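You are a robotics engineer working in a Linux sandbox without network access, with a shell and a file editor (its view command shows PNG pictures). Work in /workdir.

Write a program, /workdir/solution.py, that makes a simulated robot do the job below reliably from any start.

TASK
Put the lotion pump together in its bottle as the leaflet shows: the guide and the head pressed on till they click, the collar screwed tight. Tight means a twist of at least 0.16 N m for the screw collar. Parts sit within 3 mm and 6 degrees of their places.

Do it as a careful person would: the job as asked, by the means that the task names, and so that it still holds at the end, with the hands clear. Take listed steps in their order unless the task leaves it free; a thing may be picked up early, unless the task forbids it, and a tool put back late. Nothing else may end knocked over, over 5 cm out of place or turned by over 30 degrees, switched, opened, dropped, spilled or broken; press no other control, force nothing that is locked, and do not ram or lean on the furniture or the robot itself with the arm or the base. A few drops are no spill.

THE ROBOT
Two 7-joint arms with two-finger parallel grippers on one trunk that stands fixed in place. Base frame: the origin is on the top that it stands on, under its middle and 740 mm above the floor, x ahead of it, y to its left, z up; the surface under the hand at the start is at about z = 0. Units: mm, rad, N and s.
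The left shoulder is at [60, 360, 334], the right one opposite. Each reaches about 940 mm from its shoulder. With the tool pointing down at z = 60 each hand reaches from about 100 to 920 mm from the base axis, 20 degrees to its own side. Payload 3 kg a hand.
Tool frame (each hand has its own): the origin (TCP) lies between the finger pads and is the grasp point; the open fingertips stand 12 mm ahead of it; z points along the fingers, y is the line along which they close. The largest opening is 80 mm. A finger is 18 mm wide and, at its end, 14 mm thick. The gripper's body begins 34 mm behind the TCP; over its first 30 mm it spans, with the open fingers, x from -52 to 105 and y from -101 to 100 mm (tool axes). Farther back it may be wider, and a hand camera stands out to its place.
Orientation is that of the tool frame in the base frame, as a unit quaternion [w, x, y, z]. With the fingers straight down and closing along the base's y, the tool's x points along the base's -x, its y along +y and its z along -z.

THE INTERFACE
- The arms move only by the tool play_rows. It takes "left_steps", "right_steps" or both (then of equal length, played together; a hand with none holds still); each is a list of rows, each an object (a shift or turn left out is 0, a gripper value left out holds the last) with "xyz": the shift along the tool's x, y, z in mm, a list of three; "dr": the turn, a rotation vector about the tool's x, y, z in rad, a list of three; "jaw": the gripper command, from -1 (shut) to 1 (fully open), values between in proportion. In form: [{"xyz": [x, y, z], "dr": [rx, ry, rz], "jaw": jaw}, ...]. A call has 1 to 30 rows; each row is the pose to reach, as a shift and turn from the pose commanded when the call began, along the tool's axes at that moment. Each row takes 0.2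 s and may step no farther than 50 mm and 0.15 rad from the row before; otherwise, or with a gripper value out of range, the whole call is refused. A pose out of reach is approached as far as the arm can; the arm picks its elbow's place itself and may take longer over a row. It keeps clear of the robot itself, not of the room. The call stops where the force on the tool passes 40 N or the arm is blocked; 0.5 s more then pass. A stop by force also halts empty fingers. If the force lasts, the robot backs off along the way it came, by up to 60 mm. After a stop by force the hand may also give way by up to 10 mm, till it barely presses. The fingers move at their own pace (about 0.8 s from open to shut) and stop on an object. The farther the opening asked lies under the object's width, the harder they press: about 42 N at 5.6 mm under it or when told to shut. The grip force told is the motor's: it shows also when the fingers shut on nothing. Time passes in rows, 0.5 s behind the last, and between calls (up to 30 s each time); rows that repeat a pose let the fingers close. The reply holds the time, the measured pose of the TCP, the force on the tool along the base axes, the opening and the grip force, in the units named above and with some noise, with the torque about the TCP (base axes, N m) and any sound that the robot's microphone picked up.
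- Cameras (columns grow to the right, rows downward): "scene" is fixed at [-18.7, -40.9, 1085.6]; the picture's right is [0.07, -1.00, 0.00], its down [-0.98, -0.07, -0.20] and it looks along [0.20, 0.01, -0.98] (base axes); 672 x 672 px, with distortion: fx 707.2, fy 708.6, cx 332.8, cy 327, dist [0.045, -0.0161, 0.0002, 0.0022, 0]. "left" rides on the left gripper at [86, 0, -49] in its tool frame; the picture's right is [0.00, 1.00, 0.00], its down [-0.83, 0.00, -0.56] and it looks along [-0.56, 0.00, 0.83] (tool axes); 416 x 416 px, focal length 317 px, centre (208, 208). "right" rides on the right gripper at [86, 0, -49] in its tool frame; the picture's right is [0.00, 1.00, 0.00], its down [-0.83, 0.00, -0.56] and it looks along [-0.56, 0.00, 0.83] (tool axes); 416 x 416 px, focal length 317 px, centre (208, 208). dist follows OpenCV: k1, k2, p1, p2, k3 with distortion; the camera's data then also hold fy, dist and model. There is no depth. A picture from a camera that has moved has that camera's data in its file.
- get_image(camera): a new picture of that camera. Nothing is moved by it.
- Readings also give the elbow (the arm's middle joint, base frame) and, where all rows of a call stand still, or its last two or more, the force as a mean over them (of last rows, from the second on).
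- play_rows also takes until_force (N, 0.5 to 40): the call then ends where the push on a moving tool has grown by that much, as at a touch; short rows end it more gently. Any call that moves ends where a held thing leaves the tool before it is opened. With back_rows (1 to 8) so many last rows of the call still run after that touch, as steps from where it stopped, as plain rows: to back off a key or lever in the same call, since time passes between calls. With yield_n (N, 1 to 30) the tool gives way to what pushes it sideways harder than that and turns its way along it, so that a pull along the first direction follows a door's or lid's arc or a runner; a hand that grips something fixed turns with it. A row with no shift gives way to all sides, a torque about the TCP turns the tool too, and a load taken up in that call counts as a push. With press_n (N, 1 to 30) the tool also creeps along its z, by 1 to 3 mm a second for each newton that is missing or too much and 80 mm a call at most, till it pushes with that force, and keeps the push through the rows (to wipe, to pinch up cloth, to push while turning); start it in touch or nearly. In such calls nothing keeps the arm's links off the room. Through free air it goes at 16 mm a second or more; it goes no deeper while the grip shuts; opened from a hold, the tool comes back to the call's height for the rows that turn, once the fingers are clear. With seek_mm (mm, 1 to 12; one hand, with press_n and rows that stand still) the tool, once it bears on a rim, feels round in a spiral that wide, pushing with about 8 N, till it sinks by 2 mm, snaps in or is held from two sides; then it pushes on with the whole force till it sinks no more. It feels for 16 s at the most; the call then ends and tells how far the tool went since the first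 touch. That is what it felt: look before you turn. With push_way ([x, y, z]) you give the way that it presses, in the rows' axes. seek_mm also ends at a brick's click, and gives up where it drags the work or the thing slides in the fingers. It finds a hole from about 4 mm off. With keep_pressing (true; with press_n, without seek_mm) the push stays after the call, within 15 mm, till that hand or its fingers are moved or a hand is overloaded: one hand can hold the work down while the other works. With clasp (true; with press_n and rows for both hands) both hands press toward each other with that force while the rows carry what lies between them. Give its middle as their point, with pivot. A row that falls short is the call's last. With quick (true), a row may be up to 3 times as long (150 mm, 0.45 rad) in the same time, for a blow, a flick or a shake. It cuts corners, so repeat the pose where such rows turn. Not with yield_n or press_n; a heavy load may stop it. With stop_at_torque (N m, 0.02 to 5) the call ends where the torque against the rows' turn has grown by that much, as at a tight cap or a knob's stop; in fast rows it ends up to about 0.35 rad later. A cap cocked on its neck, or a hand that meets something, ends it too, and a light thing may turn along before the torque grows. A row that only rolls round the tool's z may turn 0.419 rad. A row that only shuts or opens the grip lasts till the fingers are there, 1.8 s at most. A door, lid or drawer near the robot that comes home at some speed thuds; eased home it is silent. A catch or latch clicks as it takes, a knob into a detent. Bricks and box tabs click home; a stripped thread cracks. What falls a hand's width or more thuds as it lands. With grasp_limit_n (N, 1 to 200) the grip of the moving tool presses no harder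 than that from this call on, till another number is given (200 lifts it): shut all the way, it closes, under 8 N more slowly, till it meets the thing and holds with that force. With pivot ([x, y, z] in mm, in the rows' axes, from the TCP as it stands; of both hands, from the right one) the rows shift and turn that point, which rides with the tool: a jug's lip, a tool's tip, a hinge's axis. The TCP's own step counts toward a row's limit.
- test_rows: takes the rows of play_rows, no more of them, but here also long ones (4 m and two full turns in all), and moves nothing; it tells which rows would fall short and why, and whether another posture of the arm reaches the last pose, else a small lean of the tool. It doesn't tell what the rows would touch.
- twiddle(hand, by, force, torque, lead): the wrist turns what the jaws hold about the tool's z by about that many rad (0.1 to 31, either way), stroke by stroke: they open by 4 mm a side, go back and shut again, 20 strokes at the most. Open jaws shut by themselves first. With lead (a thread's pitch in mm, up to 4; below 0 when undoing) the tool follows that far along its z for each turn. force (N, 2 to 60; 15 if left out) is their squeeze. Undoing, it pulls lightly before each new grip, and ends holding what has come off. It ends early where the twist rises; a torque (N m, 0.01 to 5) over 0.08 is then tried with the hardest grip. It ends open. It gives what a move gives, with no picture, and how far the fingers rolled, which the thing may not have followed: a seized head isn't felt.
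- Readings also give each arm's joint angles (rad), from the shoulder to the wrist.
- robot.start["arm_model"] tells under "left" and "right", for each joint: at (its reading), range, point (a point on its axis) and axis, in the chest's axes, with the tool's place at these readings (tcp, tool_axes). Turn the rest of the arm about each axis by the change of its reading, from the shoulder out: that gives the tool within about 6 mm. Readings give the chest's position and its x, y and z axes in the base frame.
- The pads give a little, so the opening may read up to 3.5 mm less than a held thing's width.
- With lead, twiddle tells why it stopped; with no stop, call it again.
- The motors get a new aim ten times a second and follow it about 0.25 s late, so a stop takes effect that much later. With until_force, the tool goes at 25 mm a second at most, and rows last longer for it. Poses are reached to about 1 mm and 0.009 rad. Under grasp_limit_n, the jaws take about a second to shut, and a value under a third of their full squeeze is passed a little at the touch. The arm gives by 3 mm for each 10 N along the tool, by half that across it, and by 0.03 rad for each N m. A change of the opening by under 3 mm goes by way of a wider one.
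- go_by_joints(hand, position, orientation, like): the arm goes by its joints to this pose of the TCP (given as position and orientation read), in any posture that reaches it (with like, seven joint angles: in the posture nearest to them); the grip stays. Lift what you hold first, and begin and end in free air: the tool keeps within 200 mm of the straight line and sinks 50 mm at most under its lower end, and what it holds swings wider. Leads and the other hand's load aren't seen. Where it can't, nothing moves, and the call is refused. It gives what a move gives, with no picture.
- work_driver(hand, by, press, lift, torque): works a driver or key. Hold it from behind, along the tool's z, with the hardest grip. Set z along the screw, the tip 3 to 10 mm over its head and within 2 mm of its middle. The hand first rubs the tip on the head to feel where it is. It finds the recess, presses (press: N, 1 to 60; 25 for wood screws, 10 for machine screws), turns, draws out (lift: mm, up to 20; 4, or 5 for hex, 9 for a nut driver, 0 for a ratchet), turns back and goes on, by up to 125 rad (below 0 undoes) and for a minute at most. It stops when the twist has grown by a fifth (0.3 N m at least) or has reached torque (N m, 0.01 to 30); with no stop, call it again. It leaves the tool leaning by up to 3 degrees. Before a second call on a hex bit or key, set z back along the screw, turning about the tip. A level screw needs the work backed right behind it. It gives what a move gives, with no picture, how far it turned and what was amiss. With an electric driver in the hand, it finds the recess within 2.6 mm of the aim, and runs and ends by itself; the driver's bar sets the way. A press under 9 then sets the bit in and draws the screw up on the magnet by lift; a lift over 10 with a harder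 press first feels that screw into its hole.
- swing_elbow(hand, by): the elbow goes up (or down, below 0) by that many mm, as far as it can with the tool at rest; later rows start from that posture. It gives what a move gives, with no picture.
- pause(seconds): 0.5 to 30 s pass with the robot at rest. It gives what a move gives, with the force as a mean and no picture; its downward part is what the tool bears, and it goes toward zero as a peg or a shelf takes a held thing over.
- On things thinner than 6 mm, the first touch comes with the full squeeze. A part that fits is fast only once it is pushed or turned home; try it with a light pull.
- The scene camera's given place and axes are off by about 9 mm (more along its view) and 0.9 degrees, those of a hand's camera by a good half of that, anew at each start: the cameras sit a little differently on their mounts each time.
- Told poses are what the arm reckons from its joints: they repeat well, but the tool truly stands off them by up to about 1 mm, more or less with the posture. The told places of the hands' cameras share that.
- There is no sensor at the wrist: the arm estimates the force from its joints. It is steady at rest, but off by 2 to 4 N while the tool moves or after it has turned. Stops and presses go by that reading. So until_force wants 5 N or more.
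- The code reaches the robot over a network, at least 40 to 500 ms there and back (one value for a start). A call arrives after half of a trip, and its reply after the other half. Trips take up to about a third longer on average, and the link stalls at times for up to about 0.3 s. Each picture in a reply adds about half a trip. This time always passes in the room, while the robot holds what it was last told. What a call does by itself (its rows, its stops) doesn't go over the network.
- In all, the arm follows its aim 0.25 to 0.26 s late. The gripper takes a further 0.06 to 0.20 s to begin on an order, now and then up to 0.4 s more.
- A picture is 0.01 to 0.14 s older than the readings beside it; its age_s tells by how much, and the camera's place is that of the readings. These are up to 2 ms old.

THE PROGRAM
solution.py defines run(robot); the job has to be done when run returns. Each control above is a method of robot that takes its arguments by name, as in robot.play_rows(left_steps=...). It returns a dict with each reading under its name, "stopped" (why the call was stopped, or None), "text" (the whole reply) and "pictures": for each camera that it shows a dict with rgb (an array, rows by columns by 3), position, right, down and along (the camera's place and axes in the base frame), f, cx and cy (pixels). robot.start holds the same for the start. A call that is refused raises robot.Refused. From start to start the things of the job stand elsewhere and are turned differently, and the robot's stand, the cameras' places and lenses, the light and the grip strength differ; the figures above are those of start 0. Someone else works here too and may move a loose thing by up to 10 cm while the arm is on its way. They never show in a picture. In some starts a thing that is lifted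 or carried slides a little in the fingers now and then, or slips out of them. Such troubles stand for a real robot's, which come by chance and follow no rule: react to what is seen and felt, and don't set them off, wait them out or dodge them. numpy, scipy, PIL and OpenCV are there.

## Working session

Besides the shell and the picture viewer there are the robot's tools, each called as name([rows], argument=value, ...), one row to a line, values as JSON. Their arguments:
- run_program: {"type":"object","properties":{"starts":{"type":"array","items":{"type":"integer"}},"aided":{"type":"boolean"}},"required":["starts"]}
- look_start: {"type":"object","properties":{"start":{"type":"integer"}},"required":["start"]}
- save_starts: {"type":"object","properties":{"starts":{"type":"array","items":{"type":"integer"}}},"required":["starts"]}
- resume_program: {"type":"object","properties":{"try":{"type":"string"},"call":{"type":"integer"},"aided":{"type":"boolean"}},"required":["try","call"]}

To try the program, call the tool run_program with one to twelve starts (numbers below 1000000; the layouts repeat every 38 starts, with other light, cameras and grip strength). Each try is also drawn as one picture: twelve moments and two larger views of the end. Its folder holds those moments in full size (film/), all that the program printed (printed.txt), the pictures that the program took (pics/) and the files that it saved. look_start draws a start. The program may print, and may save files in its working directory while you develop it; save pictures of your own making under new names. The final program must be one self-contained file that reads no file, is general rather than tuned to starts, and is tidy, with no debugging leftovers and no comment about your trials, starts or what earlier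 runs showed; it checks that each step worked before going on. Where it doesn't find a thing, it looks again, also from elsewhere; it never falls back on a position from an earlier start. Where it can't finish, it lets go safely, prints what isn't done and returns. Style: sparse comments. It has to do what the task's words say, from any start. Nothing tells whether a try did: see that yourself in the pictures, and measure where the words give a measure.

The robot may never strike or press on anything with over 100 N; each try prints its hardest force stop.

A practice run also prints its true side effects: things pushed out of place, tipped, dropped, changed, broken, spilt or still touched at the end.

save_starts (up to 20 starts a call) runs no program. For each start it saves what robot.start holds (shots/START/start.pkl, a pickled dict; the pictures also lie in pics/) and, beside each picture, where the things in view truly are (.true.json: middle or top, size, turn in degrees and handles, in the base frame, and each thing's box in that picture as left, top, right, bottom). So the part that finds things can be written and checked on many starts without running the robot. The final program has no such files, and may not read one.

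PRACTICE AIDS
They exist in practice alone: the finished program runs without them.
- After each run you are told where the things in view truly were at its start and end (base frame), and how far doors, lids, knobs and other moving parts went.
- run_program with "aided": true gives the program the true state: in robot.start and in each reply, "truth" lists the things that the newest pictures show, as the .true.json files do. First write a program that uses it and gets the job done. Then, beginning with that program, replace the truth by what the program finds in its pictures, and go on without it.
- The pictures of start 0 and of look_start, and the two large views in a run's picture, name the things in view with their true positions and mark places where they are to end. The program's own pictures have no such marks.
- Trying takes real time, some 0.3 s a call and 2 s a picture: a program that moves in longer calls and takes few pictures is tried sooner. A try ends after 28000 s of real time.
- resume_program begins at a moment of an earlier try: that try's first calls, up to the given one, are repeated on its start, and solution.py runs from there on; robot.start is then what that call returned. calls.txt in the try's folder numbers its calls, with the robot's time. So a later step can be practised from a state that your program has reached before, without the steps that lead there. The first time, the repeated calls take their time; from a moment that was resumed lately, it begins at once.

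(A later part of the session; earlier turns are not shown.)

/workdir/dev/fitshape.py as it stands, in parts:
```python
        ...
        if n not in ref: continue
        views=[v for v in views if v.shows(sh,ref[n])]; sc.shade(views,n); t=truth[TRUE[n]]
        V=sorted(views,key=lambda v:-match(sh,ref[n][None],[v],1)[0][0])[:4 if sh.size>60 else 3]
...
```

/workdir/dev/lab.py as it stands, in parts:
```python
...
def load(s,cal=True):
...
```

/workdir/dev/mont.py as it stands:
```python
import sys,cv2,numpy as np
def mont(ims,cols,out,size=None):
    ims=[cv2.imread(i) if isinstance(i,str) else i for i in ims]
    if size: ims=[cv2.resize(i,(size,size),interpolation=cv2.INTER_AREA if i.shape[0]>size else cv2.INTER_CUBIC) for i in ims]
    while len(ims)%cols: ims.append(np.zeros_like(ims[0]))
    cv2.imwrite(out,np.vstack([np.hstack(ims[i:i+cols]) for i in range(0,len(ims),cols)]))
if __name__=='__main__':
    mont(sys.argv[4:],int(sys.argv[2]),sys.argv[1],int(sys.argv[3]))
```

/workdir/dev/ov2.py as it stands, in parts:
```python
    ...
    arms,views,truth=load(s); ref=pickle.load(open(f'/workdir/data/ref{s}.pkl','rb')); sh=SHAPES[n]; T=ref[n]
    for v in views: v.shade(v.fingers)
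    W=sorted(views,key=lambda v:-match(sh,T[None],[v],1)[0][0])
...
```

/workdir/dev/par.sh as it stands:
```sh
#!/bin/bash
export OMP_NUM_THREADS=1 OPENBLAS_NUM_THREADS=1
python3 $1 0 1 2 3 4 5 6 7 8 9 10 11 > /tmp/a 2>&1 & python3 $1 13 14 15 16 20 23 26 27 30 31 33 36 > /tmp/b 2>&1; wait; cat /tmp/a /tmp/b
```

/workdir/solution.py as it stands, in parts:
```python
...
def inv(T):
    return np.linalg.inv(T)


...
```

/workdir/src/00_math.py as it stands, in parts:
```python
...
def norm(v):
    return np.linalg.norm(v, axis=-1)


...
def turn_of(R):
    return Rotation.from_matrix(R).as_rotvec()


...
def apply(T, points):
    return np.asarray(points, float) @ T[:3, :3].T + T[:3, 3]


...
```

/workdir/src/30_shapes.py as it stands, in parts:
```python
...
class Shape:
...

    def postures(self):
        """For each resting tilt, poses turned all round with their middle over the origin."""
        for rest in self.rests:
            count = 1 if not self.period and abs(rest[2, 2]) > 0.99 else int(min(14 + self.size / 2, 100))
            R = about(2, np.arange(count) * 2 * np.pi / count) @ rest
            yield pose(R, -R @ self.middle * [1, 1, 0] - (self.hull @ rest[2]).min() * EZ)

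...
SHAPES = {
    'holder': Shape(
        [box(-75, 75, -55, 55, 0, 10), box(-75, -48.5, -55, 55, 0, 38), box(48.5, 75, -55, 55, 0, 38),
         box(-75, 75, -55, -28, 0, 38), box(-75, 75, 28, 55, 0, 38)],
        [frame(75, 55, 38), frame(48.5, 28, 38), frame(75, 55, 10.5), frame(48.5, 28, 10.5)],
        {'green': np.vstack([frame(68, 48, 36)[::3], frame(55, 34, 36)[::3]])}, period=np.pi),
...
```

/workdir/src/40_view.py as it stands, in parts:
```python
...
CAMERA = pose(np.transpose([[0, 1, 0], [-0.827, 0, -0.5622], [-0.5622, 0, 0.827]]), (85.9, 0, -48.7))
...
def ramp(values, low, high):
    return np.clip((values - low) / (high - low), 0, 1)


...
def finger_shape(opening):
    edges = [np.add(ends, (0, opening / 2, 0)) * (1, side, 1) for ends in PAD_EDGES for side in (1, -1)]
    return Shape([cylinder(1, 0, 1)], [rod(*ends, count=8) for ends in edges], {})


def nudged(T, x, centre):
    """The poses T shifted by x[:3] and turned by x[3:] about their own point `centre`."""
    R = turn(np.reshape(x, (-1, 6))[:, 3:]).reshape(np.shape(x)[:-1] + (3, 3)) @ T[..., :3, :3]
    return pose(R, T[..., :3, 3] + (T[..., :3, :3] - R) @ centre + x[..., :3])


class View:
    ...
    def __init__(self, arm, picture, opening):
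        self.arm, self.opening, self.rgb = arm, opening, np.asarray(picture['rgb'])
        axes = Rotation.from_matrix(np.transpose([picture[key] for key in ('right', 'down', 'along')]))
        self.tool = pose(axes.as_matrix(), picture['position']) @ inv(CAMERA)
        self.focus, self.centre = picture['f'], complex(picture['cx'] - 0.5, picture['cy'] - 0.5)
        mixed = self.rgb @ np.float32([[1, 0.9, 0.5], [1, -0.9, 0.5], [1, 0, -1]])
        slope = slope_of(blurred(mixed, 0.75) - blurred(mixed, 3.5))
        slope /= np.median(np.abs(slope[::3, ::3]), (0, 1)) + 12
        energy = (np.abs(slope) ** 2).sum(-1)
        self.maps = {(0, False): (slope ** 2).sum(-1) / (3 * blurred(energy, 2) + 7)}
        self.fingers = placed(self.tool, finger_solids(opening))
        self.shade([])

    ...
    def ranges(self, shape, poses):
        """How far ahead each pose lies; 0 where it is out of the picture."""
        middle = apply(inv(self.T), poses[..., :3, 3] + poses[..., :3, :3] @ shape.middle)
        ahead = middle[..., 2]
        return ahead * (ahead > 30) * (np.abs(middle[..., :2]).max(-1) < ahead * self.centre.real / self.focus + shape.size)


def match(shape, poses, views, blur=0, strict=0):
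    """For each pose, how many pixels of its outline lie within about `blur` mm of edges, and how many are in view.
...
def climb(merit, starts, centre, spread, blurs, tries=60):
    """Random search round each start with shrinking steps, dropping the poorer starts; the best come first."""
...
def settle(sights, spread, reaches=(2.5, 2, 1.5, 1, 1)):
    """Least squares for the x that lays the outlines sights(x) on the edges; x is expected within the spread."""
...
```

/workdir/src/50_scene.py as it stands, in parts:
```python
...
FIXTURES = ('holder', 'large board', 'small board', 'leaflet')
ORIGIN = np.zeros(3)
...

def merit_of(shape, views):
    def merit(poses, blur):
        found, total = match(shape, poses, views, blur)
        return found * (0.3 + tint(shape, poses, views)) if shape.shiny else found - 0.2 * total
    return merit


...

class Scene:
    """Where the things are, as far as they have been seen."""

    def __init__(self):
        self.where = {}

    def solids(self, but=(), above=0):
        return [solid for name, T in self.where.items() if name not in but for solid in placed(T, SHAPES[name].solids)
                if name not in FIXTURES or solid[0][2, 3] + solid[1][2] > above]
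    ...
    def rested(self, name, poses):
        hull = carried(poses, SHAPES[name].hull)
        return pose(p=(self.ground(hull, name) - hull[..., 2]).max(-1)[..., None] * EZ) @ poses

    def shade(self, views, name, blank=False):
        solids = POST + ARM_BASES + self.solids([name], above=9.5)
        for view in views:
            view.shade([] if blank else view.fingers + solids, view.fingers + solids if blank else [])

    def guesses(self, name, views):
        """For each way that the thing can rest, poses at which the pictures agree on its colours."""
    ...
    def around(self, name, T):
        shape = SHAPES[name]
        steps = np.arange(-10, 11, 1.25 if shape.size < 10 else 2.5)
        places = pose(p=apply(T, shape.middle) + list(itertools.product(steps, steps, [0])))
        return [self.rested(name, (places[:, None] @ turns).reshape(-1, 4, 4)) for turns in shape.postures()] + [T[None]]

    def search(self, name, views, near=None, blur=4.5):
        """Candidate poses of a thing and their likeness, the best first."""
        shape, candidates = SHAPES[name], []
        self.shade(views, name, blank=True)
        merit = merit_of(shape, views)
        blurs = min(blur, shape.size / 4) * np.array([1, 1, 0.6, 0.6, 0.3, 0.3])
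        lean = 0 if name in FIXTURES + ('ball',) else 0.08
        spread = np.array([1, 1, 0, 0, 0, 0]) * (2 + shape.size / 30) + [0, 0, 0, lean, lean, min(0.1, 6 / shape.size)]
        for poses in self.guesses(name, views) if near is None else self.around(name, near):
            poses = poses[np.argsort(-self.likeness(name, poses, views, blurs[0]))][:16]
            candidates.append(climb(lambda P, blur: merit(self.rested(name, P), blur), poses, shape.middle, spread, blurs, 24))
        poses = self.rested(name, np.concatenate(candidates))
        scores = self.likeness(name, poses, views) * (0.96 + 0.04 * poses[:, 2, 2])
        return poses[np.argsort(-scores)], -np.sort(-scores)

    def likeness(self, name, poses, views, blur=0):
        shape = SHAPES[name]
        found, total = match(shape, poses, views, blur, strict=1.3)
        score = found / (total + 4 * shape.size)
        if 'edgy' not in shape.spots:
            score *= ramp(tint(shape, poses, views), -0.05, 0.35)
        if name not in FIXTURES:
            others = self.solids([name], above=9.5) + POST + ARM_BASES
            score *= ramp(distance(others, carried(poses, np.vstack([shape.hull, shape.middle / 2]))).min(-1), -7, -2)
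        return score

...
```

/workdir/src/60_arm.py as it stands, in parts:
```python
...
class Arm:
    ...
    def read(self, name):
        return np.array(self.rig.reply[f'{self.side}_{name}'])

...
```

```bash
cd /workdir && for f in $(grep -l stop_at_torque runs/*/solution.py); do echo $f; done; for d in 019 020 021 022 023; do echo == $d; sed -n '/^def run/,$p' runs/${d}_start0/solution.py | cut -c1-200 | head -3; done; d=$(dirname $(grep -l "0.85" runs/02*/solution.py | tail -1)); echo $d; sed -n '/^def run/,$p' $d/solution.py | cut -c1-260; cut -c1-200 $d/printed.txt | tail -25
```

```text
== 019
def run(robot):
    rig=Rig(robot); L,R=rig.arms['left'],rig.arms['right']
    a=rig.cur=L; H=np.array([309.3,-31.2])
== 020
def run(robot):
    rig=Rig(robot); L,R=rig.arms['left'],rig.arms['right']
    a=rig.cur=L; H=np.array([309.3,-31.2])
== 021
def run(robot):
    rig=Rig(robot); L,R=rig.arms['left'],rig.arms['right']
    a=rig.cur=L; H=np.array([309.3,-31.2])
== 022
def run(robot):
    rig=Rig(robot); L,R=rig.arms['left'],rig.arms['right']
    a=rig.cur=L if L.T[2,3]<R.T[2,3] else R
== 023
def run(robot):
    rig=Rig(robot); L,R=rig.arms['left'],rig.arms['right']
    a=rig.cur=L; a.move(shift(z=90)@a.T)
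runs/027_start0
def run(robot):
    rig=Rig(robot); L,R=rig.arms['left'],rig.arms['right']
    a=L if L.T[2,3]<R.T[2,3] else R
    def step(d):
        r=a.play([{'xyz':(a.T[:3,:3].T@d).tolist()}]*3); print(r[a.side+'_position'],r[a.side+'_ft_force'],r[a.side+'_torque'],r.get('heard','')); return r.get('heard')
    step([0,0,5]); p=a.T[:2,3]
    for k in range(9):
        if step([*(p-a.T[:2,3])*1.0,-2]): return
    step([*(p-a.T[:2,3]),17]); step([*(p-a.T[:2,3]),0])
    for k in range(14):
        if step([0.7,-0.7,0]): return
[307.2, -30.1, 204.5] [-0.8, -0.4, 4.0] [0.12, -0.09, -0.1] 
[307.5, -29.9, 204.4] [-1.1, -0.8, 7.9] [0.07, -0.1, -0.13] 
[307.3, -30.2, 204.3] [-0.5, -0.5, 11.9] [0.1, -0.09, -0.11] 
[307.5, -30.2, 204.1] [-0.4, -0.7, 15.9] [0.09, -0.05, -0.13] 
[307.6, -30.2, 204.0] [-0.4, -0.5, 17.9] [0.09, -0.04, -0.12] 
[307.9, -30.0, 203.9] [-1.0, -0.5, 22.1] [0.1, -0.04, -0.16] 
[307.9, -30.3, 203.7] [-1.1, -0.1, 26.4] [0.18, -0.09, -0.19] 
[307.8, -30.1, 203.6] [-0.9, -0.5, 30.0] [0.15, -0.06, -0.16] 
[307.9, -30.3, 203.4] [-1.5, 0.1, 34.2] [0.14, -0.02, -0.18] 
[305.1, -26.5, 204.3] [0.1, -1.8, 1.6] [0.23, -0.13, -0.17] 
[307.3, -28.8, 204.3] [-0.7, 0.0, 2.7] [0.14, 0.03, -0.15] 
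[307.3, -29.8, 204.1] [-0.5, 0.6, 2.7] [0.16, -0.03, -0.14] 
[308.4, -30.7, 204.6] [-0.8, 0.6, 2.9] [0.08, -0.01, -0.07] 
[309.4, -31.4, 204.6] [-0.7, 0.4, 2.4] [0.05, 0.04, -0.04] 
[310.3, -32.4, 204.7] [-0.6, 0.7, 1.7] [0.0, 0.0, -0.04] 
[310.3, -32.4, 204.7] [-0.5, 0.8, 1.6] [-0.04, 0.02, -0.03] 
[311.3, -33.4, 204.8] [-0.5, 1.0, 2.4] [0.02, 0.02, -0.02] 
[312.3, -34.1, 204.9] [-0.6, 1.3, 3.1] [0.02, 0.05, -0.05] 
[312.8, -34.9, 205.0] [-0.2, 2.1, 5.2] [0.09, 0.02, -0.03] 
[313.5, -35.5, 205.1] [-0.7, 1.9, 5.8] [0.11, 0.05, -0.06] 
[313.7, -35.9, 205.1] [-0.3, 2.5, 5.9] [0.15, 0.04, -0.07] 
[315.0, -36.6, 205.2] [-0.2, 2.8, 5.9] [0.16, 0.08, -0.07] 
[316.0, -37.5, 205.5] [0.1, 2.4, 5.8] [0.14, 0.07, -0.11] 
[316.3, -38.0, 205.6] [0.2, 2.5, 5.5] [0.13, 0.07, -0.13] 
[317.4, -38.6, 205.7] [-0.2, 2.5, 5.5] [0.15, 0.15, -0.13] 
```

```bash
cd /workdir && for d in 020 021; do sed -n '/^def run/,$p' runs/${d}_start0/solution.py | cut -c1-260; done;  cut -c1-170 runs/020_start0/printed.txt | tail -14
```

```text
def run(robot):
    rig=Rig(robot); L,R=rig.arms['left'],rig.arms['right']
    a=rig.cur=L; H=np.array([309.3,-31.2])
    G=lambda y,z=150:pose(about(2,y)@about(1,0.85)@DOWN,[*H,z])
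    y=-1.1
    def yaws():
        rig.shot(a); return [(int(round(np.degrees(rig.get(n)[1])))) for n in('collar','bottle','holder','barrel')]
    a.grip(60); a.move(G(y)); a.move(G(y))
    def stroke(n,step,look=False):
        log=[]
        for k in range(n):
            w=G(y)[:3,:3].T@[0,0,-step]
            r=a.play([{'dr':w.tolist()}]*4); log.append(r['left_torque'][2])
            if 'heard' in r: log.append(r['heard'])
            if look and k%3==2: log.append(yaws())
        print(a.opening,log)
    stroke(15,0.012); stroke(15,-0.012)
    a.grip(0); stroke(15,0.012,True); stroke(15,-0.012,True)
def run(robot):
    rig=Rig(robot); L,R=rig.arms['left'],rig.arms['right']
    a=rig.cur=L; H=np.array([309.3,-31.2])
    G=lambda y,z=150:pose(about(2,y)@about(1,0.85)@DOWN,[*H,z])
    y=-1.1
    def yaws():
        rig.shot(a); return [(int(round(np.degrees(rig.get(n)[1])))) for n in('collar','bottle','holder','barrel')]
    a.grip(60); a.move(G(y)); a.move(G(y))
    def stroke(n,step,look=False):
        log=[]
        for k in range(n):
            w=G(y)[:3,:3].T@[0,0,-step]
            r=a.play([{'dr':w.tolist()}]*4); log.append(r['left_torque'][2])
            if 'heard' in r: log.append(r['heard'])
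            if look and k%3==2: log.append(yaws())
        print(a.opening,log)
    stroke(21,0.025); stroke(21,-0.025)
    a.grip(0); stroke(21,0.025,True); print(a.read('ft_force')); stroke(21,-0.025,True)
59.8 [-0.08, -0.1, -0.16, -0.12, -0.12, -0.12, -0.14, -0.21, -0.18, -0.17, -0.25, -0.26, -0.27, -0.27, -0.3]
59.8 [-0.24, -0.23, -0.22, -0.21, -0.26, -0.24, -0.19, -0.24, -0.23, -0.24, -0.2, -0.16, -0.22, -0.3, -0.21]
42.3 [-0.18, -0.14, -0.12, [-31, 139, -40, 47], -0.1, -0.08, -0.11, [-33, 139, -40, 47], -0.09, -0.09, -0.05, [-35, 139, -40, 47], -0.04, -0.03, -0.09, [-37, 139, -40, 47
42.3 [-0.1, -0.02, -0.03, [-38, 141, -40, 49], -0.03, -0.1, -0.05, [-35, 141, -40, 49], -0.05, -0.09, -0.13, [-34, 141, -40, 49], -0.17, -0.16, -0.18, [-31, 141, -40, 49]
```

```bash
cd /workdir && python3 - <<'E'
s=open('src/50_scene.py').read()
a=s.index('    def search('); b=s.index('    def likeness(')
s=s[:a]+'''    def search(self, name, views, near=None, blur=4.5):
        """Candidate poses of a thing and their likeness, the best first."""
        shape, candidates = SHAPES[name], []
        self.shade(views, name, blank=True)
        merit = merit_of(shape, views, strict=name not in FIXTURES)
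        blurs = min(blur, shape.size / 4) * np.array([1, 1, 0.6, 0.6, 0.3, 0.3])
        lean = 0 if name in FIXTURES + ('ball',) else 0.08
        spread = np.array([1, 1, 0, 0, 0, 0]) * (2 + shape.size / 30) + [0, 0, 0, lean, lean, min(0.1, 6 / shape.size)]
        for poses in [*self.guesses(name, views), *([] if near is None else self.around(name, near))]:
            poses = varied(shape, poses[np.argsort(-self.likeness(name, poses, views, blurs[0]))], 20, crowd=5)
            candidates.append(climb(lambda P, blur: merit(self.rested(name, P), blur), poses, shape.middle, spread, blurs, 24))
        poses = self.rested(name, np.concatenate(candidates))
        scores = self.likeness(name, poses, views) * (0.96 + 0.04 * poses[:, 2, 2])
        if near is not None:
            scores *= ramp(norm(shape.centre(poses) - shape.centre(near)), 400, 10)
        return poses[np.argsort(-scores)], -np.sort(-scores)

'''+s[b:]
s=s.replace("def merit_of(shape, views):","def merit_of(shape, views, strict=0):").replace("        found, total = match(shape, poses, views, blur)\n        return found *","        found, total = match(shape, poses, views, blur, strict)\n        return found *")
s=s.replace("class Scene:",'''def varied(shape, poses, count, crowd=1):
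    """The first poses, with no more than `crowd` of them at one place."""
    centres, kept = shape.centre(poses), []
    for k, centre in enumerate(centres):
        if len(kept) < count and (norm(centres[kept] - centre) < 15).sum() < crowd:
            kept.append(k)
    return poses[kept]


class Scene:''').replace("apply(T, shape.middle) + list","shape.centre(T) + list").replace("view.fingers","view.hand")
open('src/50_scene.py','w').write(s)
s=open('src/30_shapes.py').read()
s=s.replace('''    def postures(self):''','''    def centre(self, poses):
        return poses[..., :3, 3] + poses[..., :3, :3] @ self.middle

    def postures(self):''')
open('src/30_shapes.py','w').write(s)
s=open('src/40_view.py').read()
s=s.replace("apply(inv(self.T), poses[..., :3, 3] + poses[..., :3, :3] @ shape.middle)","apply(inv(self.T), shape.centre(poses))").replace("self.fingers","self.hand")
open('src/40_view.py','w').write(s)
E
sed -i 's/v\.fingers/v.hand/g; s/v\.shows(/v.ranges(/g' dev/*.py
cat > src/55_calibrate.py <<'E'
def calibrate(views):
    """Finds how each camera sits on its hand, from its own fingers and from the holder and boards."""
    groups = {arm: [view for view in views if view.arm is arm] for arm in dict.fromkeys(view.arm for view in views)}
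    pads = {arm: [(view, finger_shape(view.opening)) for view in own[:2] + own[-1:]] for arm, own in groups.items()}
    for arm in groups:
        arm.mount = climb(lambda M, blur: sum(match(shape, view.T @ inv(M), [view], blur)[0] for view, shape in pads[arm]),
                          np.array([CAMERA] * 6), ORIGIN, [6, 6, 6, 0, 0, 0], (1.3, 1.3, 1, 0.6, 0.6, 0, 0, 0), 150)[0]
    scene = Scene()
    for names, blur in ((FIXTURES[:1], 9), (FIXTURES[:3], 6), (FIXTURES[:3], 4.5)):
        scene.where.clear()
        for name in names:
            scene.where[name] = scene.search(name, views, blur=blur)[0][0]
        Scene().shade(views, None)
        for arm, own in groups.items():
            def merit(M, blur):
                return sum(match(SHAPES[name], view.T @ M @ inv(view.tool) @ T, [view], blur)[0]
                           for view in own for name, T in scene.where.items())
            arm.mount = inv(climb(merit, inv([arm.mount] * 2), ORIGIN, np.r_[ORIGIN, [blur / 900] * 3], blur * 0.7 ** np.arange(5))[0])
    arms, things = list(groups), list(scene.where.items())
    starts = np.array([inv(arm.mount) for arm in arms] + [T for _, T in things] + [view.tool for view in views])
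    pairs = [(i, k) for i, view in enumerate(views) for k, (name, T) in enumerate(things) if view.ranges(SHAPES[name], T)]

    def sights(x):
        cameras, places, tools = np.split(nudged(starts, x.reshape(-1, 6), ORIGIN), [len(arms), -len(views)])
        return ([(view, shape, camera, 0.2) for arm, camera in zip(arms, cameras) for view, shape in pads[arm]]
                + [(views[i], SHAPES[things[k][0]], cameras[arms.index(views[i].arm)] @ inv(tools[i]) @ places[k], 0.2)
                   for i, k in pairs])

    spread = [2, 2, 2, 0.02, 0.02, 0.02] * len(arms) + [3, 3, 0, 0, 0, 0.02] * len(things) + [0.5, 0.5, 0.5, 0, 0, 0] * len(views)
    for arm, camera in zip(arms, nudged(starts, settle(sights, spread).reshape(-1, 6), ORIGIN)):
        arm.mount = inv(camera)


E
cat > dev/cal3.py <<'E'
exec(open('/workdir/dev/lab.py').read())
for s in [int(a) for a in sys.argv[1:]]:
    arms,views,truth=load(s,False); M=pickle.load(open(f'/workdir/data/mount{s}.pkl','rb')); t=time.time()
    calibrate([v for v in views if v.tag in('survey','fingers')])
    print(s,*[(str((a.mount@inv(M[h]))[:3,3]),str(np.degrees(turn_of((a.mount@inv(M[h]))[:3,:3])))) for h,a in arms.items()],f'{time.time()-t:.0f}s',flush=True)
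E
dev/par.sh dev/cal3.py
```

```text
0 ('[-0.09  0.84  0.46]', '[ 0.12 -0.01  0.06]') ('[0.09 0.18 0.13]', '[0.04 0.   0.02]') 11s
1 ('[ 0.36  0.11 -0.25]', '[ 0.01 -0.05 -0.02]') ('[ 0.33 -0.09  0.02]', '[-0.03 -0.07 -0.02]') 11s
2 ('[0.66 0.36 0.34]', '[ 0.09 -0.15  0.03]') ('[ 0.39  0.14 -0.13]', '[ 0.03 -0.04  0.09]') 12s
3 ('[ 0.06  0.04 -0.25]', '[ 0.01 -0.01 -0.06]') ('[ 0.46 -0.15 -0.13]', '[ 0.   -0.07  0.05]') 10s
4 ('[0.21 0.35 0.11]', '[ 0.07 -0.06  0.01]') ('[ 0.22  0.02 -0.06]', '[-0.02 -0.05  0.1 ]') 11s
5 ('[1.04 0.12 0.41]', '[ 0.01 -0.14 -0.05]') ('[ 0.64  0.29 -0.3 ]', '[ 0.02 -0.05  0.05]') 9s
6 ('[-0.22 -0.43 -0.43]', '[-0.03  0.02 -0.1 ]') ('[ 0.38 -0.11 -0.19]', '[-0.02 -0.05  0.04]') 10s
7 ('[0.11 0.08 0.01]', '[ 0.03 -0.02 -0.07]') ('[ 0.4   0.06 -0.03]', '[-0.01 -0.09  0.09]') 10s
8 ('[ 0.11 -0.39 -0.56]', '[-0.07  0.04 -0.05]') ('[-0.01  0.14 -0.53]', '[0.01 0.05 0.1 ]') 11s
9 ('[-0.04  0.09  0.24]', '[ 0.04 -0.05  0.01]') ('[0.79 0.04 0.23]', '[ 0.   -0.12  0.02]') 10s
10 ('[0.26 0.52 0.41]', '[ 0.11 -0.06  0.03]') ('[ 0.27 -0.31  0.26]', '[-0.08  0.03 -0.01]') 10s
11 ('[-0.53  0.23 -0.27]', '[ 0.01  0.12 -0.02]') ('[-0.19  0.46  0.23]', '[0.05 0.03 0.03]') 10s
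13 ('[-0.61  0.28  0.35]', '[0.02 0.07 0.09]') ('[-0.56 -0.05 -0.42]', '[0.   0.09 0.02]') 11s
14 ('[0.26 0.09 0.17]', '[ 0.04 -0.07 -0.04]') ('[-0.26  0.03 -0.17]', '[-0.    0.04  0.03]') 11s
15 ('[-0.05 -0.1  -0.11]', '[ 0.01  0.   -0.05]') ('[-1.01  0.33 -0.44]', '[0.04 0.15 0.03]') 11s
16 ('[-0.13  0.04 -0.04]', '[ 0.06 -0.02 -0.02]') ('[-0.16  0.25  0.45]', '[ 0.03 -0.08  0.06]') 13s
20 ('[-0.18 -0.07 -0.11]', '[-0.01  0.02 -0.04]') ('[-0.62 -0.01  0.08]', '[-0.05  0.08  0.03]') 11s
23 ('[-0.35  0.66  0.02]', '[0.11 0.02 0.  ]') ('[-0.34  0.09  0.49]', '[0.01 0.05 0.04]') 10s
26 ('[-0.16 -0.39 -0.47]', '[-0.    0.06 -0.07]') ('[-0.24 -0.23  0.04]', '[-0.03  0.05  0.01]') 10s
27 ('[-0.27 -0.09  0.18]', '[ 0.05 -0.01 -0.01]') ('[-0.62  0.23 -0.27]', '[0.06 0.07 0.03]') 10s
30 ('[-0.36 -0.18  0.13]', '[0.01 0.03 0.02]') ('[-0.12  0.23 -0.63]', '[0.05 0.09 0.09]') 9s
31 ('[-0.17 -0.06 -0.22]', '[-0.03  0.07 -0.04]') ('[-0.11 -0.17  0.54]', '[-0.08 -0.03 -0.01]') 10s
33 ('[-0.26 -0.51  0.73]', '[-0.06  0.01  0.04]') ('[0.02 0.31 0.09]', '[0.05 0.02 0.01]') 11s
36 ('[ 0.08  0.08 -0.15]', '[ 0.02 -0.06  0.01]') ('[ 0.3   0.27 -0.06]', '[ 0.03 -0.05  0.06]') 12s
```

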